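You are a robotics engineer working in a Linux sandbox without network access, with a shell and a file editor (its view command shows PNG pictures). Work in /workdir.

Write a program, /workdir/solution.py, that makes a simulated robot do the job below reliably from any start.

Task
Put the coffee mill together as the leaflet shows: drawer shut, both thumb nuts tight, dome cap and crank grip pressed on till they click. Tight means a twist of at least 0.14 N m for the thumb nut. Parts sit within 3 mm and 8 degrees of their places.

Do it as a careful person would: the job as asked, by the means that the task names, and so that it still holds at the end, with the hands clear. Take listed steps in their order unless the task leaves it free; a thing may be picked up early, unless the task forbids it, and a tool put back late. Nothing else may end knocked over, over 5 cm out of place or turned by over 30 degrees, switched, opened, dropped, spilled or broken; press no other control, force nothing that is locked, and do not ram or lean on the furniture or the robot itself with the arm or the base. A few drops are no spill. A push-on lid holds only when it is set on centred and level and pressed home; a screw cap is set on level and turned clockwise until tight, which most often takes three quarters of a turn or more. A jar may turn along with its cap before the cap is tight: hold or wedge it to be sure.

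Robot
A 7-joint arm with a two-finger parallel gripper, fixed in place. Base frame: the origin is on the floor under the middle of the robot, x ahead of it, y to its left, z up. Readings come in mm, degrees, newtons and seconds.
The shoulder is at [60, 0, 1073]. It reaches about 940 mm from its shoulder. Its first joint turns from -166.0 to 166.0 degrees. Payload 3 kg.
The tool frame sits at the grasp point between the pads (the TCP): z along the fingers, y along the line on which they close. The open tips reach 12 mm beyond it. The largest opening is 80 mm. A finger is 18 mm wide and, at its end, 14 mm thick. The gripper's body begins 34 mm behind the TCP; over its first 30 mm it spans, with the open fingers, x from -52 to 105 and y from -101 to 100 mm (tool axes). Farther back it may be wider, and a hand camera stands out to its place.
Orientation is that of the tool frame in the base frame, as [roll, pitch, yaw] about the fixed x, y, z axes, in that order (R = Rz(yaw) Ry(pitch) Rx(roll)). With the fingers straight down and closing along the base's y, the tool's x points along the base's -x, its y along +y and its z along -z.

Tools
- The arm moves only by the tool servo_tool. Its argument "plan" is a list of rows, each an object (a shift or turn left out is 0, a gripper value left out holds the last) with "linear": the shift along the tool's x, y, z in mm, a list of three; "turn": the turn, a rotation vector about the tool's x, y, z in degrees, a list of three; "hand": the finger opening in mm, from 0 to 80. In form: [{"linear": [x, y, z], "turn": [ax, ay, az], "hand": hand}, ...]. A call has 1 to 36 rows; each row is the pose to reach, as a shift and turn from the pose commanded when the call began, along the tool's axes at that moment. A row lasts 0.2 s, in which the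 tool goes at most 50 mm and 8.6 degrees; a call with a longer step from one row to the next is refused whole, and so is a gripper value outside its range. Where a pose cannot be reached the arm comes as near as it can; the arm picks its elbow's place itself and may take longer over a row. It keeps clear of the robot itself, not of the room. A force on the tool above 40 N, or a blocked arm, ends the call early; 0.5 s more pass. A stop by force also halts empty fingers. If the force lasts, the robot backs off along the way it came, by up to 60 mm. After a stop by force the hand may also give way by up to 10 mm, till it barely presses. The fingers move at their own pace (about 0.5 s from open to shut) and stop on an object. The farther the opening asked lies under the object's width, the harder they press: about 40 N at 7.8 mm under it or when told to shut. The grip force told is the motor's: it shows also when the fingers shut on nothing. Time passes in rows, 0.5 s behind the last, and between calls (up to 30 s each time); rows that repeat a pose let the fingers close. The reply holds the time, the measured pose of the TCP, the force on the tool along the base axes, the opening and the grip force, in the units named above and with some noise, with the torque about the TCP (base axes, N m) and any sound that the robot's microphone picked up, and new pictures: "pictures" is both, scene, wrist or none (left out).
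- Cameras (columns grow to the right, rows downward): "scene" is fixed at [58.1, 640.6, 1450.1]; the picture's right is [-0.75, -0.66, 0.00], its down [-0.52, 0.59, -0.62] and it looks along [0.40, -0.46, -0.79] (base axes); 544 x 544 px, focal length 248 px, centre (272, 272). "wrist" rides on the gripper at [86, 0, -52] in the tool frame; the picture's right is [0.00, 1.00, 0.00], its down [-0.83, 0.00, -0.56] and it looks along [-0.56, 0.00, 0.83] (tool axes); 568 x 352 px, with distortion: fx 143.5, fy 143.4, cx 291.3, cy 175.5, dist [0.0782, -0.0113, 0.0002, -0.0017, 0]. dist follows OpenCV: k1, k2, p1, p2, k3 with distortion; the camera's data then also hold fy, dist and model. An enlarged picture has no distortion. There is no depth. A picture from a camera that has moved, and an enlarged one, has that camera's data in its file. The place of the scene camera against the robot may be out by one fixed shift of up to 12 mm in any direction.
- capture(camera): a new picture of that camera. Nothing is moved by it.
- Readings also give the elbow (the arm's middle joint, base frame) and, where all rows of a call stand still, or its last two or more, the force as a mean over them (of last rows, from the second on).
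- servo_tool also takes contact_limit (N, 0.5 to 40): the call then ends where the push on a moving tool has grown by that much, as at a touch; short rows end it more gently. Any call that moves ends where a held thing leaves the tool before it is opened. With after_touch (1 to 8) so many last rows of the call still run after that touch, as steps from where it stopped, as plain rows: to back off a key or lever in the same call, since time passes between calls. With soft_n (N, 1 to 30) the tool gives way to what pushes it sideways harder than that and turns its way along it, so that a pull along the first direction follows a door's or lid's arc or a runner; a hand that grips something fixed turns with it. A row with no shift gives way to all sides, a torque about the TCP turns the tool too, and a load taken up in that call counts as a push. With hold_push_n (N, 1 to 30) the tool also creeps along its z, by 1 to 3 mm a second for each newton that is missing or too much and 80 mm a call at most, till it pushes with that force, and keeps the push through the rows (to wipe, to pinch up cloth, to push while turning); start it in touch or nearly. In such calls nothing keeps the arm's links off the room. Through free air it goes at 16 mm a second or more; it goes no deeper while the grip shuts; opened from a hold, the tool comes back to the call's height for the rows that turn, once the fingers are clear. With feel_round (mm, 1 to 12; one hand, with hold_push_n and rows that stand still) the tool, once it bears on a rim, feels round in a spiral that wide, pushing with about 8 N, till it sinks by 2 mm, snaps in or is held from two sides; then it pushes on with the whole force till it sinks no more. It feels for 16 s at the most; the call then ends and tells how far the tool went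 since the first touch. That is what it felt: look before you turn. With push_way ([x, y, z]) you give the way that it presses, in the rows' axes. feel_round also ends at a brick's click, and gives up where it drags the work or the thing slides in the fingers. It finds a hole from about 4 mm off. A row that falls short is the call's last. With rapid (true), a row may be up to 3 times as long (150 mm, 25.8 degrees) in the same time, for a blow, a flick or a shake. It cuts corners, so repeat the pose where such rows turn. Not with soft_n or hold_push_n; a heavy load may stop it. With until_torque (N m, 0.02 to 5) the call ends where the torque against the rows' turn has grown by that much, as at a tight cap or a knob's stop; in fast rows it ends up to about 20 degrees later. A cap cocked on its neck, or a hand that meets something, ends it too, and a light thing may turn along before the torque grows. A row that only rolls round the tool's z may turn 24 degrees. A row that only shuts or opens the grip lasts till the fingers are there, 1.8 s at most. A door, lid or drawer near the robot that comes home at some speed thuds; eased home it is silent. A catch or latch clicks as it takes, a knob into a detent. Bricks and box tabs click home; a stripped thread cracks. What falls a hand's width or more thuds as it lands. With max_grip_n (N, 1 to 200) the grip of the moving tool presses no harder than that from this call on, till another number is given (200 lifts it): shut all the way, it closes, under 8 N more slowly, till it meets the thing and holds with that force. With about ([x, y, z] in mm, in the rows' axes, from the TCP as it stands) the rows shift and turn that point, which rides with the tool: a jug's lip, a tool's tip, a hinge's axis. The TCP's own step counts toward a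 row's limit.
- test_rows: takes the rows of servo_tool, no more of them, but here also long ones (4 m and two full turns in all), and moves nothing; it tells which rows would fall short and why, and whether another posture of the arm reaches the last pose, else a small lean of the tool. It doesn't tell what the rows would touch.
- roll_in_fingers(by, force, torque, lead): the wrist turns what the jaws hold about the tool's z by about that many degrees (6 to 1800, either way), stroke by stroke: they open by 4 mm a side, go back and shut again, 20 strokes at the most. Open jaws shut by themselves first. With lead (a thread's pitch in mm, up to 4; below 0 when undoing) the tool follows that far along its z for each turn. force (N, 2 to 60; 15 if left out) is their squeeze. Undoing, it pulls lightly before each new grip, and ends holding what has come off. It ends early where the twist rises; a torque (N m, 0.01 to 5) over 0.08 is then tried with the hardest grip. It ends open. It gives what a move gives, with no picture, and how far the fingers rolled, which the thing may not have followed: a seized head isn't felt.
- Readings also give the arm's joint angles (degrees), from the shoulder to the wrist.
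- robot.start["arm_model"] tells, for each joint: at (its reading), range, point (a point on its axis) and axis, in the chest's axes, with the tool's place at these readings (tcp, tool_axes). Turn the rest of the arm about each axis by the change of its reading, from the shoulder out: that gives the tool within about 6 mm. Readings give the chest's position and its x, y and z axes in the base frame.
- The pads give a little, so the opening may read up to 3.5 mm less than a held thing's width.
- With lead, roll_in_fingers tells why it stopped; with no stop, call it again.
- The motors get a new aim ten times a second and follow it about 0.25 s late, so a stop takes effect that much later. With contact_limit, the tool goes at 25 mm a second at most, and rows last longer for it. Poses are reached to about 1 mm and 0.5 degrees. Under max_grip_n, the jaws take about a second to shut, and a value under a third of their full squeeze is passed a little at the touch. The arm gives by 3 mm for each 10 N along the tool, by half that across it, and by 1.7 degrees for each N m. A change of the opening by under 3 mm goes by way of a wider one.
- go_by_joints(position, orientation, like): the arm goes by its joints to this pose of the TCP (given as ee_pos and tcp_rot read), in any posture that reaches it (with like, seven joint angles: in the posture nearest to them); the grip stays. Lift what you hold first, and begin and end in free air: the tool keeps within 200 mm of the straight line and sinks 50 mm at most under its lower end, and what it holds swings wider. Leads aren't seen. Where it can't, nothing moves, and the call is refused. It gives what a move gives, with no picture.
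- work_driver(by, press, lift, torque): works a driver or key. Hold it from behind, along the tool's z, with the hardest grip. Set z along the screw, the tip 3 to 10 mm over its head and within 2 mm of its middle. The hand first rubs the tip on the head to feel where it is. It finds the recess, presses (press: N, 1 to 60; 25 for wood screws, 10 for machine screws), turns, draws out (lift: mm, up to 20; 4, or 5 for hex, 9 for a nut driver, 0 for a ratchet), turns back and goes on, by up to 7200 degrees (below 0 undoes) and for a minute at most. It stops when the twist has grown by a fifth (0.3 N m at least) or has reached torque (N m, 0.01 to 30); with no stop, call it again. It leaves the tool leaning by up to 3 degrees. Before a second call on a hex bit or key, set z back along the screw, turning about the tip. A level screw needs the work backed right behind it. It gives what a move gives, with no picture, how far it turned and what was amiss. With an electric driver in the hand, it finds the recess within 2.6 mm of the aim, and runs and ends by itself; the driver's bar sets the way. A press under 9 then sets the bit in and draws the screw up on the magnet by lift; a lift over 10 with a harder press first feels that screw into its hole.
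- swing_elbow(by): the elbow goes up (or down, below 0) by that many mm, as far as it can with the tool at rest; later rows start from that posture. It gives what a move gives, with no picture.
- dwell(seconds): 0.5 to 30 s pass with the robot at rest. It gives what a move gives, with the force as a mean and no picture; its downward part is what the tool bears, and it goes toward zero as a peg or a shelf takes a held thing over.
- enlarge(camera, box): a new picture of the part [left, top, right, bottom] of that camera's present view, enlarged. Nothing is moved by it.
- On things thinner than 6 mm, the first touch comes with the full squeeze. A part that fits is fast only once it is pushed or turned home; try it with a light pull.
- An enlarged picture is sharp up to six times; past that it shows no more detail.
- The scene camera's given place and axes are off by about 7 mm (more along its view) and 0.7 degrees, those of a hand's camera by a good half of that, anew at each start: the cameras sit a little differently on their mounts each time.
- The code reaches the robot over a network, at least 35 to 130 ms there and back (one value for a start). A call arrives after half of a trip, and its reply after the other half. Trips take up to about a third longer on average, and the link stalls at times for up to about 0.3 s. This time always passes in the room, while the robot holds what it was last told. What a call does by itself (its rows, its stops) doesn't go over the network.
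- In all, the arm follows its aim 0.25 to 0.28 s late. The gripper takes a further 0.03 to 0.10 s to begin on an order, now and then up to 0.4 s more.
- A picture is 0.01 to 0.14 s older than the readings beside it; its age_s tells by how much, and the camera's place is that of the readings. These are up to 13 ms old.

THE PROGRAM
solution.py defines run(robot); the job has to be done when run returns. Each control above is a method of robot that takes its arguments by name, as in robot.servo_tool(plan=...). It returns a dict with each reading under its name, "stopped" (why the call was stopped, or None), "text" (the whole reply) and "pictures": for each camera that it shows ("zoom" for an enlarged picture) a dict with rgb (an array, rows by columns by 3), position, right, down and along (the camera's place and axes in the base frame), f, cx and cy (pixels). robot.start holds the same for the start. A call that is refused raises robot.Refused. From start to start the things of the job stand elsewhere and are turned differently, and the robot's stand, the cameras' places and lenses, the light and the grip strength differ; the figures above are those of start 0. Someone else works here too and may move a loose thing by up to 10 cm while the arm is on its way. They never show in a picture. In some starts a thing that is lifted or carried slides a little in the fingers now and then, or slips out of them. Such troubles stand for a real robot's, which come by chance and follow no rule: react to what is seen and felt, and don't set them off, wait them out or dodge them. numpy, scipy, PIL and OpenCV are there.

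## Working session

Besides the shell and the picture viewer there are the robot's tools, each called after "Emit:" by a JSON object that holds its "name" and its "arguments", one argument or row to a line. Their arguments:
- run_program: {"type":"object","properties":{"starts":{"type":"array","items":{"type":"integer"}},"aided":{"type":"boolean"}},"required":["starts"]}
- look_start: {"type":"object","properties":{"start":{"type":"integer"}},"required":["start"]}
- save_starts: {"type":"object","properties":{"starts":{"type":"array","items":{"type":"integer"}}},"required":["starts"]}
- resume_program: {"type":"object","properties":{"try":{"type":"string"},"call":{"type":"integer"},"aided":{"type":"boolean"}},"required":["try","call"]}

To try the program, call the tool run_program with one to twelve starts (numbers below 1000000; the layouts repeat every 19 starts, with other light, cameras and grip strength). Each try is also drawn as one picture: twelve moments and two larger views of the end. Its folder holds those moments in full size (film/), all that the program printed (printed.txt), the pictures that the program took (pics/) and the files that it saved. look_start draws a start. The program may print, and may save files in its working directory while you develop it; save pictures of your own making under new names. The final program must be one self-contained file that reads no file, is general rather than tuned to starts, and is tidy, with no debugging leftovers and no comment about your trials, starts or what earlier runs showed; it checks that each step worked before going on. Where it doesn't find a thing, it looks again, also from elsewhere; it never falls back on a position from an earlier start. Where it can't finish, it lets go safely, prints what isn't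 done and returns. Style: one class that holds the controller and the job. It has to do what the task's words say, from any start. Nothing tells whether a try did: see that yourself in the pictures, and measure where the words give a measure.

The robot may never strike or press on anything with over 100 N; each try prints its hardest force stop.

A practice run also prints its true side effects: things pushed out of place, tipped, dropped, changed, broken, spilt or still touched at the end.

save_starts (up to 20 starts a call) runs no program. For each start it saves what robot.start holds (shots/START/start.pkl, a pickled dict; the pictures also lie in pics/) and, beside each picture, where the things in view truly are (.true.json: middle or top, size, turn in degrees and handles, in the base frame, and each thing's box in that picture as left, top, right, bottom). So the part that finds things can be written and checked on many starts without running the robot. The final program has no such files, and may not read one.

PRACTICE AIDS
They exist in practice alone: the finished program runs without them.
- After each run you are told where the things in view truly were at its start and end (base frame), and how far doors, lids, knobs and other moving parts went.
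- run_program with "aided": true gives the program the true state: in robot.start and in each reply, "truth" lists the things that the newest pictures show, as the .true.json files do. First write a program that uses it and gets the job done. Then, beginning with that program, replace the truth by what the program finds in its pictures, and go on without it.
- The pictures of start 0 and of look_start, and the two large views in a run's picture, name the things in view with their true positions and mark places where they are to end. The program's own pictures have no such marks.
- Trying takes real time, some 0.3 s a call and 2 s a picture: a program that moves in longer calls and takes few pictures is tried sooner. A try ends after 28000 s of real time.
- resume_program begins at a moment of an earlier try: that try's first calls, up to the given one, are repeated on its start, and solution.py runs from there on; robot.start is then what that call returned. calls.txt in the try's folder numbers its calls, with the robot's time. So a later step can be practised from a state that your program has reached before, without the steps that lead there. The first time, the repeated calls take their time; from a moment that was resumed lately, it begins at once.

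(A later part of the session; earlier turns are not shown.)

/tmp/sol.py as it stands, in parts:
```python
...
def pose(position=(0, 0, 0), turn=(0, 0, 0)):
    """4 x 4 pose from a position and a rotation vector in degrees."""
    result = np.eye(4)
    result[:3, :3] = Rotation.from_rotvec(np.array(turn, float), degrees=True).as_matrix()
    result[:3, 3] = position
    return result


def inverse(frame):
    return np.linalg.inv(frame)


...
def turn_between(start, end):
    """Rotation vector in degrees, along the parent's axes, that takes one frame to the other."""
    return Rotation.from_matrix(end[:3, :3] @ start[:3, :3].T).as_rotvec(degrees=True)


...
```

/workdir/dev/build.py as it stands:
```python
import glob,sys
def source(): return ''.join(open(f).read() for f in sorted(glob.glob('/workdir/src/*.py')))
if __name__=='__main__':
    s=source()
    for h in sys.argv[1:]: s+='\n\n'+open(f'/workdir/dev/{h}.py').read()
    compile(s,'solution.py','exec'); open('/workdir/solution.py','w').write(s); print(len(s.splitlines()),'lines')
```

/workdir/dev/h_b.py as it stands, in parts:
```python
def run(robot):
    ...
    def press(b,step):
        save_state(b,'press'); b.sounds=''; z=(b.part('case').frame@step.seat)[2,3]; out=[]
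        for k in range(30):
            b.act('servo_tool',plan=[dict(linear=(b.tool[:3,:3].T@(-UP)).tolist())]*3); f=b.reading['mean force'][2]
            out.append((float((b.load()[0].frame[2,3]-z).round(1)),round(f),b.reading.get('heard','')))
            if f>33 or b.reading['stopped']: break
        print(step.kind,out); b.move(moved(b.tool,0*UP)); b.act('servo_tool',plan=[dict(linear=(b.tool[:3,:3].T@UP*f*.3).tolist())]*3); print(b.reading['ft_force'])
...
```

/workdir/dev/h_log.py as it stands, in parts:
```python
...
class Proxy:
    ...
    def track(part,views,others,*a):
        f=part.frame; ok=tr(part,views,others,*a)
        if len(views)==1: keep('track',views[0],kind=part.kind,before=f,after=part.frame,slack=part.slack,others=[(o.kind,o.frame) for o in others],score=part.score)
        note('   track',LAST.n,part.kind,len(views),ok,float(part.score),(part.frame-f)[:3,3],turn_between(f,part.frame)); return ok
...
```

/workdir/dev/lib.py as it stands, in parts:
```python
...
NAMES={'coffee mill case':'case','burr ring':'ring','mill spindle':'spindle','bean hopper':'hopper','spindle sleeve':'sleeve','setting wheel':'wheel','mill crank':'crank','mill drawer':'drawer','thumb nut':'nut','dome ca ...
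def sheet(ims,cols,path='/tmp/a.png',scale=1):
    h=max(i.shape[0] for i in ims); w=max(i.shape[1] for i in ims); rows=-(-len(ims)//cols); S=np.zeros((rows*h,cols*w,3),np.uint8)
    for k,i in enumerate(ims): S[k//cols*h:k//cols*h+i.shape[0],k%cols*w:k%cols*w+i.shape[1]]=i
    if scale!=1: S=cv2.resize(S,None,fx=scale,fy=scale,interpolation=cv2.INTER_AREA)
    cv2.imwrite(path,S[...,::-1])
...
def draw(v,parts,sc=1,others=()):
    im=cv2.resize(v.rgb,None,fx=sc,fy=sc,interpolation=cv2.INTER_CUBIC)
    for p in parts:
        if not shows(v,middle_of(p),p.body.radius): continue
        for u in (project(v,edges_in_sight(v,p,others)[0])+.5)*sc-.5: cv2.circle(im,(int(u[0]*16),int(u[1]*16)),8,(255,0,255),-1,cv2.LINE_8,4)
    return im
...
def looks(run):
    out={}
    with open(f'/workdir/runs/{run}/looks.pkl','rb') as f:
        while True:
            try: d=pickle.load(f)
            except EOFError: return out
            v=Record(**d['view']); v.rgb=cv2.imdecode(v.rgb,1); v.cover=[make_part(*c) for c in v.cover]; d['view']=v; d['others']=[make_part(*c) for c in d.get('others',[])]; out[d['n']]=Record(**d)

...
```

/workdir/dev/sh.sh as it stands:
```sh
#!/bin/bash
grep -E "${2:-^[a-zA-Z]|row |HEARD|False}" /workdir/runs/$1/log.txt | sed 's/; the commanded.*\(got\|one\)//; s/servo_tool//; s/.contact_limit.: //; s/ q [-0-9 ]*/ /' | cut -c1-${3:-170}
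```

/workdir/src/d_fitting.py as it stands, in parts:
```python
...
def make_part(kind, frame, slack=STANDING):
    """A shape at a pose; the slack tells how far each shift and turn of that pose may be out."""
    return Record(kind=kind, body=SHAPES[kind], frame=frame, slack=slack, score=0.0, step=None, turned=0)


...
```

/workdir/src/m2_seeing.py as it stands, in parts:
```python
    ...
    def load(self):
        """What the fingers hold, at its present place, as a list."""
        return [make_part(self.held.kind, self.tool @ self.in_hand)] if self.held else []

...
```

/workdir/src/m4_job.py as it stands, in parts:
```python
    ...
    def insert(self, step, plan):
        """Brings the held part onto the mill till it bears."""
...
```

```bash
cd /workdir && cat dev/lib.py dev/off.py dev/pics.py dev/maps.py; ls /tmp/*.pkl; ls runs; ls runs/022*; cat shots/0/pics/000_scene.true.json | python3 -c "
import json,sys
d=json.load(sys.stdin)
for x in (d if isinstance(d,list) else d.get('things',d)): print(x)" | cut -c1-400
```

```text
import glob,pickle,sys,json,time
sys.path.insert(0,'/workdir/dev')
import build; open("/tmp/sol.py","w").write(build.source()); exec(compile(build.source(),"/tmp/sol.py","exec"))
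np.set_printoptions(precision=2,suppress=True,linewidth=200)
NAMES={'coffee mill case':'case','burr ring':'ring','mill spindle':'spindle','bean hopper':'hopper','spindle sleeve':'sleeve','setting wheel':'wheel','mill crank':'crank','mill drawer':'drawer','thumb nut':'nut','dome cap':'cap','crank grip':'grip','parts block':'block'}
def sheet(ims,cols,path='/tmp/a.png',scale=1):
    h=max(i.shape[0] for i in ims); w=max(i.shape[1] for i in ims); rows=-(-len(ims)//cols); S=np.zeros((rows*h,cols*w,3),np.uint8)
    for k,i in enumerate(ims): S[k//cols*h:k//cols*h+i.shape[0],k%cols*w:k%cols*w+i.shape[1]]=i
    if scale!=1: S=cv2.resize(S,None,fx=scale,fy=scale,interpolation=cv2.INTER_AREA)
    cv2.imwrite(path,S[...,::-1])
def toolof(r): return pose(r['ee_pos'],Rotation.from_euler('xyz',r['tcp_rot'],degrees=True).as_rotvec(degrees=True))
def survey(s):
    D=pickle.load(open(sorted(glob.glob(f'/workdir/runs/*_start{s}/survey.pkl'))[-1],'rb')); V=[]
    for e in D['log']:
        v=make_view(e['pic']); v.rep=e['rep']; v.station=e['station']; v.opening=v.rep['opening']; V.append(v)
    return V,D['truth'],D['start']
def truepart(t):
    k=NAMES[t['name']]; T=pose(t['centre'][:2]+[t['foot_top_z'][0]],[0,0,t['yaw']])
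    if k=='crank': T=T@pose((-37.5,0,0))
    p=make_part(k,T); p.truth=t; return p
def trueparts(T):
    out=[]
    for t in T:
        if t['name'] in NAMES and not any(p.truth['name']==t['name'] and norm(np.subtract(p.truth['centre'],t['centre']))<6 for p in out): out.append(truepart(t))
    return out
def draw(v,parts,sc=1,others=()):
    im=cv2.resize(v.rgb,None,fx=sc,fy=sc,interpolation=cv2.INTER_CUBIC)
    for p in parts:
        if not shows(v,middle_of(p),p.body.radius): continue
        for u in (project(v,edges_in_sight(v,p,others)[0])+.5)*sc-.5: cv2.circle(im,(int(u[0]*16),int(u[1]*16)),8,(255,0,255),-1,cv2.LINE_8,4)
    return im
def calibrated(s):
    V,T,st=survey(s); c,L=pickle.load(open('/workdir/dev/cal.pkl','rb'))[s]
    for v in V: v.frame=v.told@c
    return V,[make_part(k,f) for k,f in L],st
def crops(V,p,n=8,size=150,mm=None,over=True,others=()):
    out=[]
    for v in V:
        u=project(v,middle_of(p))
        if shows(v,middle_of(p),0):
            h=(mm or 1.5*p.body.radius)*pixels_per_mm(v,middle_of(p)); k=size/2/h; M=np.array([[k,0,size/2-k*u[0]],[0,k,size/2-k*u[1]]]); im=cv2.warpAffine(v.rgb,M,(size,size),flags=cv2.INTER_CUBIC)
            if over:
                for q in project(v,edges_in_sight(v,p,others)[0])*k+M[:,2]:
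                    if 0<=q.min() and q.max()<size-1: im[int(q[1]+.5),int(q[0]+.5)]=(255,0,255)
            out.append(im[::-1,::-1])
    return (out+[np.zeros((size,size,3),np.uint8)]*n)[:n]
def pixels_per_mm(view, point): return view.focal / max((point - view.frame[:3, 3]) @ view.frame[:3, 2], 1)

def runview(run,n):
    import os
    F=sorted(glob.glob(f'/workdir/runs/{run}/pics/*zoom.png'),key=lambda f:int(os.path.basename(f).split('_')[0]))
    C=[int(l.split()[0]) for l in open(f'/workdir/runs/{run}/calls.txt') if 'enlarge' in l]; f=dict(zip(C[::-1],F[::-1]))[n]
    j=json.load(open(f[:-3]+'json')); j['rgb']=cv2.imread(f)[...,::-1]; return make_view(j)

def looks(run):
    out={}
    with open(f'/workdir/runs/{run}/looks.pkl','rb') as f:
        while True:
            try: d=pickle.load(f)
            except EOFError: return out
            v=Record(**d['view']); v.rgb=cv2.imdecode(v.rgb,1); v.cover=[make_part(*c) for c in v.cover]; d['view']=v; d['others']=[make_part(*c) for c in d.get('others',[])]; out[d['n']]=Record(**d)

def fk(am,q):
    P=np.array(am['point']+[am['tcp']])+[0,0,1073]; A=np.array(am['axis']); R=np.array(am['tool_axes']).T
    for i in range(7):
        r=Rotation.from_rotvec(unit(A[i])*(q[i]-am['at'][i]),degrees=True).as_matrix(); P[i:]=(P[i:]-P[i])@r.T+P[i]; A[i:]=A[i:]@r.T; R=r@R
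    return P,A,pose(P[7],Rotation.from_matrix(R).as_rotvec(degrees=True))
import sys; sys.path.insert(0,'/workdir/dev')
from lib import *
def bare_builder(st):
    b=MillBuilder.__new__(MillBuilder); b.reading=st; b.shoulder=np.array([60,0,1073.]); b.reading_bias=np.zeros(3); b.parts=[]; b.held=b.in_hand=None; b.clutter=np.zeros((0,3)); b.mount_error=np.eye(4); return b
def cover(v,mount):
    T=v.told@inverse(mount); v.cover=[make_part("finger",T@pose(turn=(0,0,k))@pose((0,v.rep['opening']/2,0))) for k in (0,180)]
def replay(s):
    if s<10:
        V,P,st=calibrated(s); T=survey(s)[1]; b=bare_builder(st); W=V[2:]; b.mount=inverse(toolof(W[0].rep))@W[0].told
        for v in W: cover(v,b.mount)
        b.tone=table_tone(W); b.table=find_table(W,b.tone,np.median([p.frame[2,3] for p in P if p.kind in('case','hopper','block')]))
    else:
        D=pickle.load(open(sorted(glob.glob(f'/workdir/runs/*_start{s}/survey2.pkl'))[-1],'rb')); b=bare_builder(D['start']); b.mount=D['mount']; b.table=D['table']; V=[]; T=D['truth']
        for e in D['log']: v=make_view(e['pic']); v.rep=e['rep']; cover(v,b.mount); V.append(v)
        pad=[v for v in V if v.rep['opening']<5][0]; W=[v for v in V if v is not pad]; b.calibrate(W,pad)
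    return b,W,T
def perr(f,P):
    def e(p):
        d=norm(middle_of(f)-(p.truth['centre'] if p.truth['tilt']>3 else middle_of(p))); a=turn_between(f.frame,p.frame)[2]
        return d+(abs(tilt(f.frame)-p.truth['tilt'])/3 if f.body.round else abs((a+90)%180-90) if f.kind in('hopper','block') else abs(a))
    return min([e(p) for p in P if p.kind==f.kind] or [999])
def stored(s):
    d=pickle.load(open(f'/tmp/w{s}.pkl','rb')); b=bare_builder(d['st']); b.table=d['table']; b.clutter=d['clutter']; b.parts=[make_part(k,f) for k,f in d['parts']]; return b
if __name__=='__main__':
  for s in map(int,sys.argv[1:]):
    t0=time.time(); b,W,T=replay(s); t1=time.time(); b.take_stock(W); P=trueparts(T)
    print(s,b.table.frame[2,3].round(1),*[f'{p.kind[:3]} {p.score:.2f}{"" if perr(p,P)<3 else " WRONG%.0f"%perr(p,P)}'.replace('0.','.') for p in b.parts],'MISSING' if b.missing() else '',*b.missing(),round(t1-t0),round(time.time()-t1),flush=True)
    pickle.dump(dict(st={k:v for k,v in b.reading.items() if k!='pictures'},table=b.table,clutter=b.clutter,parts=[(p.kind,p.frame) for p in b.parts],truth=T),open(f'/tmp/w{s}.pkl','wb'))
import sys,glob,cv2,numpy as np,os
# usage: pics.py run cols n1 n2 ... (call numbers of enlarge calls)
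run=sys.argv[1]; cols=int(sys.argv[2]); F=sorted(glob.glob(f'/workdir/runs/{run}/pics/*zoom.png'),key=lambda f:int(os.path.basename(f).split('_')[0]))
C=[int(l.split()[0]) for l in open(f'/workdir/runs/{run}/calls.txt') if 'enlarge' in l]; M=dict(zip(C[::-1],F[::-1]))
ims=[]
for n in map(int,sys.argv[3:]):
    n=max(c for c in M if c<=n); im=cv2.imread(M[n])[::-1,::-1].copy(); cv2.putText(im,str(n),(4,18),0,.6,(0,0,255),2); ims.append(im)
h,w=ims[0].shape[:2]; S=np.zeros((-(-len(ims)//cols)*h,cols*w,3),np.uint8)
for k,i in enumerate(ims): S[k//cols*h:k//cols*h+i.shape[0],k%cols*w:k%cols*w+i.shape[1]]=i[:h,:w]
k=min(1,1400/S.shape[1]); cv2.imwrite('/tmp/a.png',cv2.resize(S,None,fx=k,fy=k,interpolation=cv2.INTER_AREA))
import sys; sys.path.insert(0,'/workdir/dev')
from off import *
def tablemap(b,extra=(),k=.42,label=''):
    im=np.full((int(520*k),int(1150*k),3),255,np.uint8); back=inverse(b.table.frame)
    def put(P,c):
        q=apply(back,P); u=np.c_[(q[:,0]+620)*k,(b.table.high[1]+10-q[:,1])*k].astype(int); ok=(u>=0).all(1)&(u<im.shape[1::-1]).all(1); im[u[ok,1],u[ok,0]]=c
    put(b.clutter,(150,150,150))
    for p in b.parts: put(apply(p.frame,p.body.creases[:,0]),(0,0,0) if p.kind!='case' else (200,0,0))
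    for p in extra: put(apply(p.frame,p.body.creases[:,0]),(0,0,255))
    cv2.rectangle(im,(0,0),(im.shape[1]-1,im.shape[0]-1),(0,150,0)); cv2.putText(im,label,(5,im.shape[0]-8),0,.5,(0,0,0)); return im
if __name__=='__main__': sheet([tablemap(stored(s),label=str(s)) for s in range(19)],3)
/tmp/all.pkl
/tmp/corr.pkl
/tmp/w0.pkl
/tmp/w1.pkl
/tmp/w10.pkl
/tmp/w11.pkl
/tmp/w12.pkl
/tmp/w13.pkl
/tmp/w14.pkl
/tmp/w15.pkl
/tmp/w16.pkl
/tmp/w17.pkl
/tmp/w18.pkl
/tmp/w2.pkl
/tmp/w3.pkl
/tmp/w4.pkl
/tmp/w5.pkl
/tmp/w6.pkl
/tmp/w7.pkl
/tmp/w8.pkl
/tmp/w9.pkl
002_start1
003_start1
004_start1
006_start17
006_start4
007_start11
007_start8
008_start2
009_start2
010_start2
011_start0
011_start1
011_start2
011_start3
011_start4
011_start5
011_start6
011_start7
011_start8
011_start9
012_start10
012_start11
012_start12
012_start13
012_start14
012_start15
012_start16
012_start17
012_start18
013_start2
013_start9
014_start2
015_start2
015_start9
016_start2
016_start9
017_start9
018_start9
019_start9
020_start9
021_start9
022_start9
calls.txt
film
film.png
log.txt
looks.pkl
pics
printed.txt
solution.py
state_461.pkl
state_719.pkl
state_745.pkl
state_775.pkl
state_802.pkl
state_824.pkl
state_851.pkl
state_875.pkl
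{'name': 'coffee mill case', 'centre': [591.0, 372.0, 787.0], 'size': [136.0, 136.0, 94.0], 'yaw': -140.0, 'tilt': 0, 'foot_top_z': [740.0, 834.0], 'box': [184, 246, 231, 289]}
{'name': 'burr ring', 'centre': [426.0, 588.0, 759.0], 'size': [38.0, 38.0, 21.0], 'yaw': 63.0, 'tilt': 35, 'foot_top_z': [736.0, 781.0], 'box': [181, 336, 196, 351]}
{'name': 'mill spindle', 'centre': [452.0, 500.0, 807.0], 'size': [24.0, 24.0, 124.0], 'yaw': -47.0, 'tilt': 0, 'foot_top_z': [745.0, 869.0], 'box': [197, 298, 211, 321]}
{'name': 'bean hopper', 'centre': [700.0, 155.0, 769.0], 'size': [116.0, 116.0, 58.0], 'yaw': 4.0, 'tilt': 0, 'foot_top_z': [740.0, 798.0], 'box': [213, 215, 252, 243]}
{'name': 'spindle sleeve', 'centre': [358.0, 673.0, 746.0], 'size': [18.0, 18.0, 12.0], 'yaw': 65.0, 'tilt': 0, 'foot_top_z': [740.0, 752.0], 'box': [176, 380, 184, 389]}
{'name': 'setting wheel', 'centre': [521.0, 474.0, 744.0], 'size': [34.0, 34.0, 9.0], 'yaw': -46.0, 'tilt': 0, 'foot_top_z': [740.0, 749.0], 'box': [195, 297, 205, 307]}
{'name': 'mill crank', 'centre': [546.0, 215.0, 750.0], 'size': [95.0, 20.0, 20.0], 'yaw': -112.0, 'tilt': 0, 'foot_top_z': [740.0, 760.0], 'box': [237, 248, 261, 261]}
{'name': 'mill drawer', 'centre': [228.0, 466.0, 758.0], 'size': [57.0, 112.0, 36.0], 'yaw': -58.0, 'tilt': 0, 'foot_top_z': [740.0, 776.0], 'box': [246, 343, 288, 371]}
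{'name': 'thumb nut', 'centre': [392.0, 329.0, 749.0], 'size': [21.0, 21.0, 18.0], 'yaw': -73.0, 'tilt': 0, 'foot_top_z': [740.0, 758.0], 'box': [255, 291, 261, 298]}
{'name': 'thumb nut', 'centre': [455.0, 185.0, 749.0], 'size': [21.0, 21.0, 18.0], 'yaw': -44.0, 'tilt': 0, 'foot_top_z': [740.0, 758.0], 'box': [269, 258, 275, 264]}
{'name': 'dome cap', 'centre': [277.0, 573.0, 748.0], 'size': [19.0, 19.0, 17.0], 'yaw': 17.0, 'tilt': 0, 'foot_top_z': [740.0, 757.0], 'box': [225, 372, 232, 380]}
{'name': 'crank grip', 'centre': [474.0, 653.0, 759.0], 'size': [27.0, 27.0, 39.0], 'yaw': 35.0, 'tilt': 0, 'foot_top_z': [740.0, 779.0], 'box': [153, 343, 165, 355]}
```

View /workdir/start0/pics/000_scene.png

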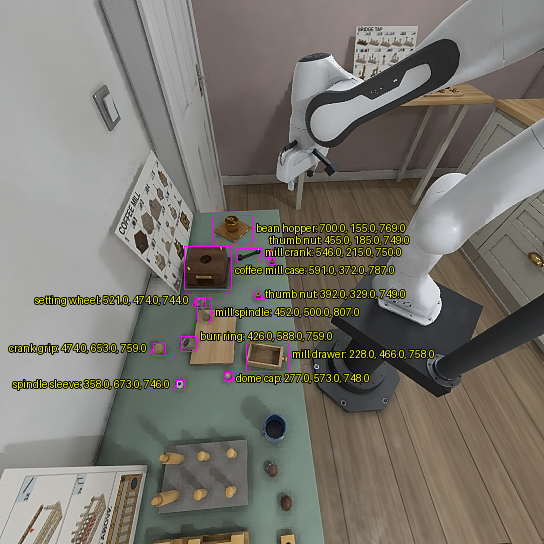

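```bash
cd /workdir && cat runs/022_start9/printed.txt | cut -c1-1500; awk '/STATE 802/,0' runs/022_start9/log.txt | grep -v "servo_tool 3  " | sed 's/; the commanded.*\(got\|one\)//; s/servo_tool//; s/.contact_limit.: //; s/ q [-0-9 ]*/ /' | cut -c1-170 | head -120; ls runs/022_start9/film
```

```text
cap [(1.7, 3, ''), (1.5, 7, ''), (1.5, 7, ''), (1.5, 8, ''), (0.6, 9, 'snap'), (0.6, 12, ''), (0.5, 13, ''), (0.5, 16, ''), (0.5, 17, ''), (0.5, 19, ''), (0.5, 21, ''), (0.5, 22, ''), (0.1, 24, ''), (-1.1, 25, ''), (-1.4, 25, ''), (-1.6, 26, ''), (-1.7, 28, ''), (-1.8, 31, ''), (-1.8, 30, ''), (-1.8, 32, ''), (-1.8, 35, '')]
[-0.1, 0.7, 17.6]
grip [(5.2, 4, ''), (4.8, 5, ''), (1.6, 2, ''), (0.5, 0, ''), (-0.7, 0, ''), (-1.6, 0, ''), (-1.5, 0, ''), (-2.4, 1, ''), (-3.2, 1, ''), (-3.9, 2, ''), (-4.4, 4, 'snap'), (-4.9, 4, ''), (-5.1, 6, ''), (-5.4, 8, ''), (-5.9, 9, ''), (-6.2, 10, ''), (-6.9, 11, ''), (-7.0, 11, ''), (-8.0, 12, ''), (-9.0, 13, ''), (-9.3, 13, ''), (-9.4, 16, ''), (-9.6, 16, ''), (-10.3, 17, ''), (-10.6, 18, ''), (-11.1, 20, ''), (-11.6, 21, ''), (-11.5, 22, ''), (-11.6, 22, ''), (-11.8, 23, '')]
[1.0, -8.6, 14.1]
STATE 802 cap
  804  8  1085.20 [317.9, 593.8, 962.4] F [-0.5, -0.7, 0.4] M -0.01 o 33.30 
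  805  6  1087.00 [316.9, 592.0, 791.0] F [-0.1, -1.5, 0.0] M -0.02 o 33.30 
   track 806 cap 1 True 0.67 [1.24 0.94 0.03] [-0.    0.    0.01]
  807  2  1088.20 [323.1, 593.3, 793.6] F [0.0, 0.8, -0.1] M 0.03 o 33.30 
  808  15 {4} 1091.90 [325.7, 594.0, 754.0] F [0.2, 0.2, 0.1] M -0.04 o 33.30 
   track 809 cap 1 True 0.73 [-0.47 -0.75  0.04] [ 0. -0. -0.]
  810  2  1093.20 [321.3, 592.6, 754.0] F [0.3, 0.0, 0.5] M -0.04 o 33.30 
  812  7  1096.70 [321.6, 592.4, 778.3] F [-0.1, 0.6, -1.1] M 0.00 o 18.00 
   hold 813 cap 0.61 [-0.01 -0.15 -0.  ] [-0.04 -0.    0.  ] true-est [-0.16 -0.38  0.07] tilt 0 0.04
  814  8  1099.20 [320.0, 591.6, 978.2] F [-0.3, -0.1, -0.4] M 0.01 o 18.00 
  815  10  1101.80 [513.8, 425.6, 977.8] F [-0.4, -0.1, -0.3] M 0.01 o 18.00 
   track 816 hopper 1 True 0.68 [-0.17 -0.25  0.01] [-0.    0.    0.11]
   hold 817 cap 0.58 [-0.02  0.04 -0.01] [ 0.01 -0.    0.  ] true-est [-0.23  0.19  0.48] tilt 0 0.11
  818  10 {12} 1104.90 [515.6, 428.1, 941.9] F [0.1, 0.9, -0.5] M 0.03 o 17.90 
   hold 819 cap 0.53 [0.   0.01 0.  ] [-0. -0.  0.] true-est [-0.17 -0.2  -0.44] tilt 0 0.11
   track 820 hopper 1 True 0.71 [0.3  0.03 0.02] [-0.    0.    0.01]
   track 821 spindle 1 True 0.29 [0.68 0.27 0.  ] [0.01 0.   0.03]
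  822  2  1106.60 [515.8, 428.2, 939.5] F [0.0, 0.4, 0.6] M 0.02 o 17.90 
  823  10 {5} 1109.40 [514.8, 427.9, 930.4] F [0.7, -0.2, 1.6] M 0.01 o 17.90 row 10: TOUCH 
  824  4 {5} 1110.80 [516.1, 428.3, 930.7] F [-0.6, -0.6, 1.4] M -0.02 o 17.90 row 4: TOUCH 
short cap 1.82 [0.68 0.25 0.  ]
STATE 824 press
  846  2  1138.50 [517.3, 428.9, 927.0] F [-5.2, -6.0, 36.1] M 0.00 o 18.20 
  849  7  1143.50 [517.0, 429.1, 969.9] F [-0.4, -0.2, -0.3] M 0.01 o 27.00 
   track 850 hopper 1 True 0.69 [-0.08  0.45  0.04] [-0.  0.  0.]
   track 851 cap 1 True 0.67 [ 0.74 -0.64  1.46] [ 0.07  0.38 -0.08]
inspect cap True 0.67 [-0.86 -0.46  1.46] [ 0.07  0.38 -0.08]
STATE 851 grip
  853  6  1147.60 [347.8, 521.3, 970.5] F [-0.9, 0.1, 0.2] M 0.00 o 39.90 
  854  2  1148.70 [348.1, 525.9, 970.7] F [0.5, 0.7, 0.2] M 0.02 o 39.90 
  855  6  1150.50 [344.3, 526.3, 809.1] F [-0.1, -0.5, 0.2] M 0.01 o 39.90 
   track 856 grip 1 True 0.68 [ 0.13 -0.31  0.04] [-0.  0.  0.]
  857  2  1151.80 [345.4, 525.8, 809.3] F [0.4, -0.2, -0.3] M -0.01 o 39.90 
  858  15 {4} 1155.50 [344.9, 527.2, 767.8] F [-0.3, 0.8, -0.1] M 0.00 o 39.90 
   track 859 grip 1 True 0.70 [ 0.05  0.02 -0.01] [-0. -0. -0.]
  860  2  1156.80 [346.2, 526.6, 769.9] F [-0.1, -0.2, 0.3] M -0.01 o 39.90 
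  862  7  1160.30 [346.0, 525.3, 792.9] F [-0.2, 0.4, -0.1] M -0.02 o 25.80 
   hold 863 grip 0.52 [-0.04  0.36 -0.02] [-0.44  0.   -0.  ] true-est [0.76 0.52 0.28] tilt 2 0.44
  864  8  1162.80 [345.9, 524.8, 985.9] F [0.2, 0.2, -0.7] M -0.02 o 25.80 
  865  10  1165.50 [523.5, 352.6, 990.8] F [-0.2, 0.5, -0.3] M 0.01 o 25.80 
  866  2  1166.60 [523.6, 354.0, 988.6] F [0.0, 0.0, 0.0] M 0.00 o 25.80 
   track 867 hopper 1 True 0.68 [-0.12 -0.24  0.02] [-0.    0.   -0.04]
   hold 868 grip 0.59 [-0.05  0.24 -0.03] [-0.62  0.   -0.02] true-est [ 1.3  -0.12  0.56] tilt 1 0.76
  869  10 {12} 1169.80 [523.6, 351.8, 954.3] F [-0.8, -0.1, 0.2] M -0.02 o 25.80 
   hold 870 grip 0.59 [-0.05  0.13 -0.02] [-0.4   0.   -0.02] true-est [ 0.91 -0.11  0.05] tilt 1 0.65
   track 871 hopper 1 True 0.70 [0.2  0.05 0.01] [-0.    0.   -0.02]
   track 872 crank 1 True 0.48 [1.34 0.05 0.  ] [ 0.01  0.01 -3.34]
  873  2  1171.50 [520.3, 352.3, 952.1] F [0.2, 0.0, -0.5] M -0.01 o 25.80 
  874  14 {5} 1174.30 [520.7, 352.4, 941.1] F [-0.2, -0.3, 0.8] M 0.00 o 25.80 row 11: TOUCH HEARD pop
  875  7 {5} 1175.70 [521.4, 352.6, 939.9] F [0.2, -2.6, 4.2] M 0.01 o 25.80 row 4: TOUCH 
short grip 5.74 [-3.09  0.2   0.  ]
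STATE 875 press
  906  2  1214.60 [523.7, 350.4, 922.4] F [0.3, -9.4, 23.0] M -0.02 o 25.60 
  909  7  1220.80 [518.7, 353.0, 965.6] F [-1.7, -1.2, 0.4] M 0.00 o 34.70 
   track 910 hopper 1 True 0.69 [-0.05 -0.   -0.  ] [-0.    0.   -0.01]
   track 911 grip 1 True 0.73 [-0.89 -0.05 -4.61] [4.34 0.61 0.25]
inspect grip True 0.73 [ 0.27  0.85 -4.62] [4.34 0.61 0.25]
00_371s.png
01_413s.png
02_460s.png
03_511s.png
04_567s.png
05_629s.png
06_737s.png
07_818s.png
08_912s.png
09_1019s.png
10_1130s.png
11_1221s.png
```

```bash
cd /workdir && grep -n enlarge runs/022_start9/calls.txt | tail -30 | cut -c1-60 | tr '\n' ';'; awk '/STATE 775/,/STATE 802/' runs/022_start9/log.txt | sed 's/; the commanded.*\(got\|one\)//; s/servo_tool//; s/.contact_limit.: //; s/ q [-0-9 ]*/ /' | cut -c1-170
```

```text
779:779 1049.0 s enlarge;782:782 1053.9 s enlarge;786:786 1058.7 s enlarge;791:791 1067.7 s enlarge;792:792 1067.9 s enlarge;794:794 1070.8 s enlarge;795:795 1071.1 s enlarge;796:796 1071.3 s enlarge;801:801 1080.9 s enlarge;802:802 1081.1 s enlarge;806:806 1087.2 s enlarge;809:809 1092.1 s enlarge;813:813 1096.8 s enlarge;816:816 1102.0 s enlarge;817:817 1102.2 s enlarge;819:819 1105.0 s enlarge;820:820 1105.2 s enlarge;821:821 1105.5 s enlarge;850:850 1143.7 s enlarge;851:851 1144.0 s enlarge;856:856 1150.7 s enlarge;859:859 1155.6 s enlarge;863:863 1160.5 s enlarge;867:867 1166.7 s enlarge;868:868 1167.1 s enlarge;870:870 1169.9 s enlarge;871:871 1170.1 s enlarge;872:872 1170.3 s enlarge;910:910 1220.9 s enlarge;911:911 1221.1 s enlarge;STATE 775 crank
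  776  3  1044.10 [515.2, 428.2, 954.5] F [0.7, 0.0, 0.6] M 0.00 o 34.10 
  777  12  1047.20 [420.5, 261.4, 952.0] F [-0.4, -0.1, 0.3] M 0.01 o 34.10 
  778  5  1048.80 [418.4, 261.4, 792.5] F [0.1, 0.3, 0.6] M -0.02 o 34.10 
   track 779 crank 1 True 0.59 [ 0.02  0.07 -0.15] [ 0.  -0.  -0.3]
  780  2  1050.10 [418.4, 261.5, 792.6] F [-0.3, -0.5, 0.6] M 0.00 o 34.10 
  781  15 {4} 1053.80 [419.3, 261.8, 755.8] F [-0.4, -0.1, 0.4] M 0.01 o 34.10 
   track 782 crank 1 True 0.55 [-0.08  0.12 -0.08] [ 0.   -0.    0.04]
  783  2  1055.00 [418.5, 262.0, 754.4] F [-0.7, 0.2, -0.7] M 0.00 o 34.10 
  784  3  1056.50 [418.5, 262.0, 754.4] F [-0.2, 0.3, -0.4] M -0.01 o 19.20 
  785  7  1058.50 [418.5, 261.8, 779.8] F [0.7, 0.4, -0.9] M 0.01 o 19.20 
   hold 786 crank 0.54 [-0.02  0.04  0.01] [-0.05  0.01  0.44] true-est [ 0.94  0.12 -0.39] tilt 0 0.05
  787  8  1061.00 [421.8, 260.6, 978.4] F [0.4, 0.6, -1.4] M -0.02 o 19.20 
  788  2  1062.10 [418.2, 259.9, 978.0] F [0.2, -0.2, -0.6] M -0.03 o 19.20 
  789  19  1066.50 [512.2, 428.4, 977.9] F [0.7, -0.2, -0.9] M -0.01 o 19.20 
  790  2  1067.60 [515.0, 427.9, 977.3] F [-0.7, 0.3, -0.8] M 0.00 o 19.20 
   track 791 hopper 1 True 0.69 [-0.12  0.49  0.02] [-0.    0.    0.02]
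   hold 792 crank 0.57 [ 0.05 -0.02  0.01] [0.01 0.01 0.04] true-est [ 0.98 -0.93 -0.1 ] tilt 0 0.15
  793  10 {12} 1070.70 [515.2, 428.0, 941.5] F [0.0, -0.4, -0.4] M 0.01 o 19.20 
   hold 794 crank 0.59 [ 0.01 -0.14  0.01] [-0.    0.    0.16] true-est [ 0.38 -0.8  -0.5 ] tilt 0 0.15
   track 795 hopper 1 True 0.69 [ 0.18 -0.24  0.03] [-0.    0.   -0.06]
   track 796 spindle 1 True 0.44 [-0.49  1.08  0.  ] [ 0.   -0.01 -0.02]
  797  2  1072.40 [513.9, 428.3, 939.3] F [0.1, -0.4, -1.6] M 0.00 o 19.20 
  798  21 {5} 1077.40 [514.7, 428.9, 913.2] F [0.5, -0.2, 1.1] M -0.01 o 19.20 row 21: TOUCH 
short crank 0.42 [-0.52  1.08  0.  ]
  799  3  1078.70 [514.8, 428.9, 913.2] F [0.4, 1.0, 0.2] M 0.01 o 28.10 
  800  7  1080.80 [514.5, 428.9, 963.1] F [0.1, 0.2, -0.3] M 0.00 o 28.10 
   track 801 hopper 1 True 0.72 [-0.06  0.03  0.04] [-0.    0.   -0.06]
   track 802 crank 1 True 0.58 [-0.05  0.48 -2.1 ] [-0.23  0.74  0.  ]
inspect crank True 0.58 [-0.48 -0.   -2.1 ] [-0.23  0.74  0.  ]
STATE 802 cap
```

```bash
cd /workdir && export OMP_NUM_THREADS=1 OPENBLAS_NUM_THREADS=1; cat > /tmp/t.py <<'E'
import sys; sys.path.insert(0,'/workdir/dev')
from lib import *
L=looks('022_start9'); ims=[]
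for n in (779,796,802,821,872,911):
    d=L[n]; ims.append(draw(d.view,[make_part(d.kind,d.after)],1,d.others)[::-1,::-1])
sheet(ims,2)
E
python3 /tmp/t.py; grep -E "^short|^inspect" runs/022_start9/log.txt runs/016_start9/log.txt
```

```text
runs/022_start9/log.txt:inspect nut True 0.73 [0.33 0.53 0.32] [-0.02  0.14 -0.  ]
runs/022_start9/log.txt:short nut 6.18 [-0.86 -0.84  0.  ]
runs/022_start9/log.txt:inspect nut True 0.73 [ 0.47 -0.46 -0.43] [ 0.42 -0.37  0.  ]
runs/022_start9/log.txt:short sleeve -0.08 [-0.86  0.23  0.  ]
runs/022_start9/log.txt:inspect sleeve True 0.86 [0.36 0.26 0.15] [0.18 0.44 0.  ]
runs/022_start9/log.txt:short wheel 0.39 [-1.28  1.24  0.  ]
runs/022_start9/log.txt:inspect wheel True 0.79 [0.63 0.34 0.53] [-0.27 -0.13 -0.03]
runs/022_start9/log.txt:short crank 0.42 [-0.52  1.08  0.  ]
runs/022_start9/log.txt:inspect crank True 0.58 [-0.48 -0.   -2.1 ] [-0.23  0.74  0.  ]
runs/022_start9/log.txt:short cap 1.82 [0.68 0.25 0.  ]
runs/022_start9/log.txt:inspect cap True 0.67 [-0.86 -0.46  1.46] [ 0.07  0.38 -0.08]
runs/022_start9/log.txt:short grip 5.74 [-3.09  0.2   0.  ]
runs/022_start9/log.txt:inspect grip True 0.73 [ 0.27  0.85 -4.62] [4.34 0.61 0.25]
runs/016_start9/log.txt:short drawer -2.72 [0. 0. 0.]
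runs/016_start9/log.txt:inspect drawer False 0.00 [ 0. -0.  0.] [0. 0. 0.]
runs/016_start9/log.txt:short ring 0.63 [0. 0. 0.]
runs/016_start9/log.txt:inspect ring True 0.89 [-0.08 -0.8   0.16] [0.12 0.36 0.  ]
runs/016_start9/log.txt:short spindle 0.62 [0. 0. 0.]
runs/016_start9/log.txt:inspect spindle True 0.56 [0.75 0.88 0.44] [-0.16  0.78  0.  ]
runs/016_start9/log.txt:short hopper 0.39 [0. 0. 0.]
runs/016_start9/log.txt:inspect hopper True 0.75 [ 0.85 -0.7   0.01] [-0.    0.13  0.07]
runs/016_start9/log.txt:short nut 6.00 [-0.62 -1.21  0.  ]
```

View /tmp/a.png

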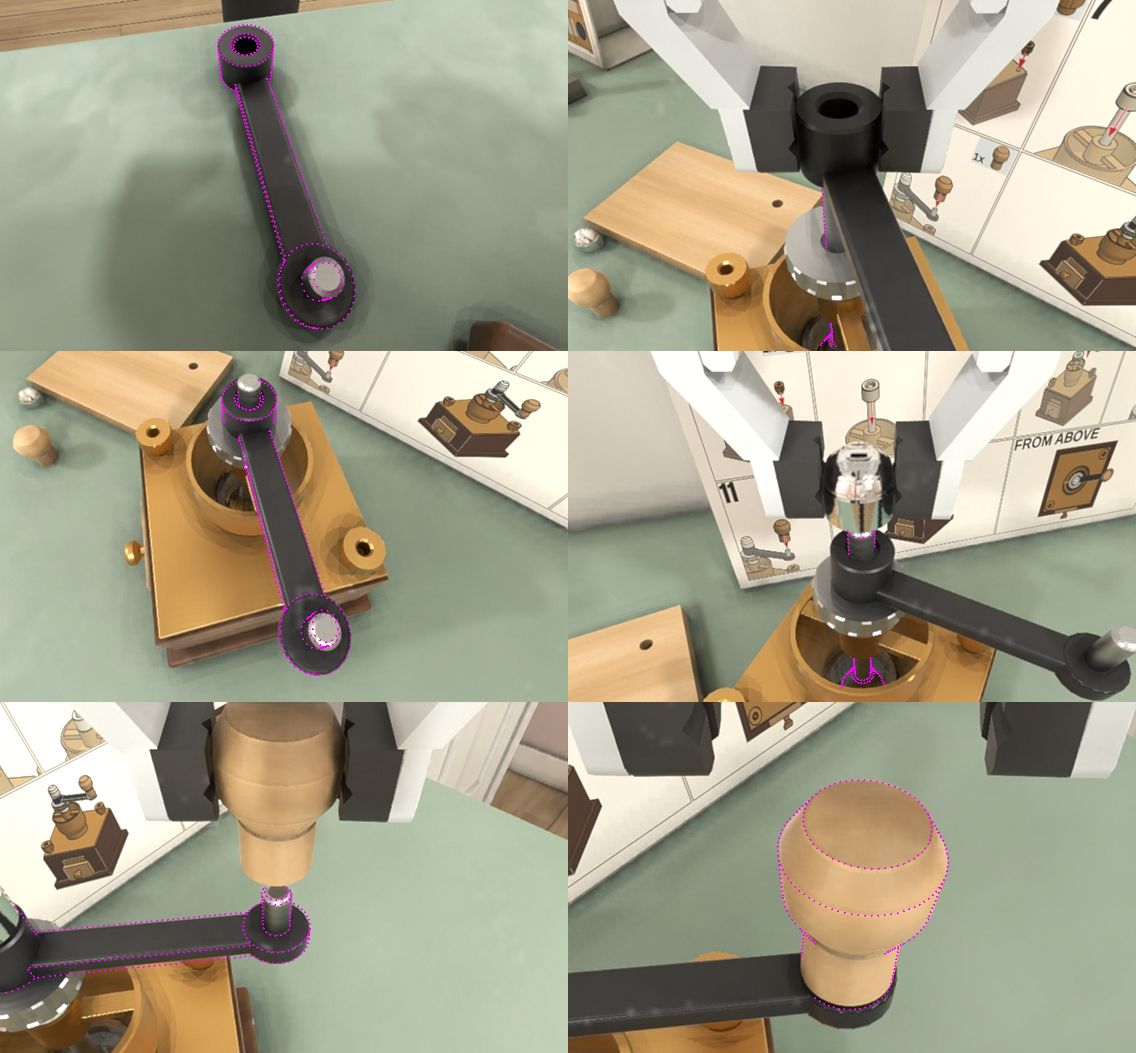

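```bash
cd /workdir && export OMP_NUM_THREADS=1 OPENBLAS_NUM_THREADS=1; cat > /tmp/t.py <<'E'
import sys; sys.path.insert(0,'/workdir/dev')
from lib import *
L=looks('022_start9'); ims=[]
for n in (802,821,851,872,910,911):
    d=L[n]; print(n,[(NAMES[t['name']],t['centre'],t['yaw'],t['tilt'],t['foot_top_z']) for t in d.truth if NAMES.get(t['name']) in('crank','cap','spindle','grip','case','wheel')])
print([t for t in L[910].truth if set(t)-{'name','centre','size','yaw','tilt','foot_top_z','box'}])
for n in (802,872):
    d=L[n]; p=make_part('crank',d.before@pose((17,0,0))@pose(turn=(0,3,0))@pose((-17,0,0)),(1,1,1,1,2,3)); track(p,[d.view],d.others,1); print(p.score,(inverse(d.before)@p.frame)[:3,3],turn_between(np.eye(4),inverse(d.before)@p.frame))
E
python3 /tmp/t.py
```

```text
802 [('case', [514.0, 427.0, 787.0], -84.0, 0, [740.0, 834.0]), ('spindle', [515.0, 427.0, 861.0], -48.0, 0, [799.0, 924.0]), ('wheel', [515.0, 427.0, 895.0], 111.0, 4, [889.0, 901.0]), ('crank', [519.0, 390.0, 907.0], -84.0, 4, [894.0, 920.0]), ('cap', [321.0, 592.0, 748.0], 82.0, 0, [740.0, 757.0]), ('grip', [347.0, 525.0, 759.0], -66.0, 0, [740.0, 779.0])]
821 [('case', [514.0, 427.0, 787.0], -84.0, 0, [740.0, 834.0]), ('spindle', [515.0, 427.0, 861.0], -48.0, 0, [799.0, 924.0]), ('wheel', [515.0, 427.0, 895.0], 111.0, 4, [889.0, 901.0]), ('crank', [519.0, 390.0, 907.0], -84.0, 4, [894.0, 920.0]), ('cap', [515.0, 428.0, 936.0], 58.0, 0, [928.0, 945.0]), ('grip', [347.0, 525.0, 759.0], -66.0, 0, [740.0, 779.0])]
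851 [('case', [514.0, 427.0, 787.0], -84.0, 0, [740.0, 834.0]), ('spindle', [515.0, 427.0, 861.0], -49.0, 1, [799.0, 924.0]), ('wheel', [516.0, 427.0, 895.0], 110.0, 3, [889.0, 900.0]), ('crank', [519.0, 390.0, 907.0], -85.0, 3, [895.0, 920.0]), ('cap', [516.0, 427.0, 924.0], 56.0, 1, [915.0, 933.0]), ('grip', [347.0, 525.0, 759.0], -66.0, 0, [740.0, 779.0])]
872 [('case', [514.0, 427.0, 787.0], -84.0, 0, [740.0, 834.0]), ('spindle', [515.0, 427.0, 861.0], -49.0, 1, [799.0, 924.0]), ('wheel', [516.0, 427.0, 895.0], 110.0, 3, [889.0, 900.0]), ('crank', [519.0, 390.0, 907.0], -85.0, 3, [895.0, 920.0]), ('cap', [516.0, 427.0, 924.0], 56.0, 1, [915.0, 933.0]), ('grip', [524.0, 352.0, 944.0], -88.0, 1, [925.0, 964.0])]
910 [('case', [514.0, 427.0, 787.0], -84.0, 0, [740.0, 834.0]), ('spindle', [515.0, 427.0, 861.0], -43.0, 1, [799.0, 924.0]), ('wheel', [515.0, 426.0, 895.0], 112.0, 4, [889.0, 901.0]), ('crank', [519.0, 389.0, 907.0], -84.0, 4, [893.0, 920.0]), ('cap', [515.0, 426.0, 924.0], 58.0, 4, [914.0, 934.0]), ('grip', [523.0, 351.0, 919.0], -88.0, 4, [899.0, 940.0])]
911 [('case', [514.0, 427.0, 787.0], -84.0, 0, [740.0, 834.0]), ('spindle', [515.0, 427.0, 861.0], -43.0, 1, [799.0, 924.0]), ('wheel', [515.0, 426.0, 895.0], 112.0, 4, [889.0, 901.0]), ('crank', [519.0, 389.0, 907.0], -84.0, 4, [893.0, 920.0]), ('cap', [515.0, 426.0, 924.0], 58.0, 4, [914.0, 934.0]), ('grip', [523.0, 351.0, 919.0], -88.0, 4, [899.0, 940.0])]
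[]
0.5828027379118038 [-0.57 -0.16  0.76] [-0.43  2.75  0.21]
0.5570700499296569 [0.24 0.72 0.61] [-2.12  2.97 -1.37]
```

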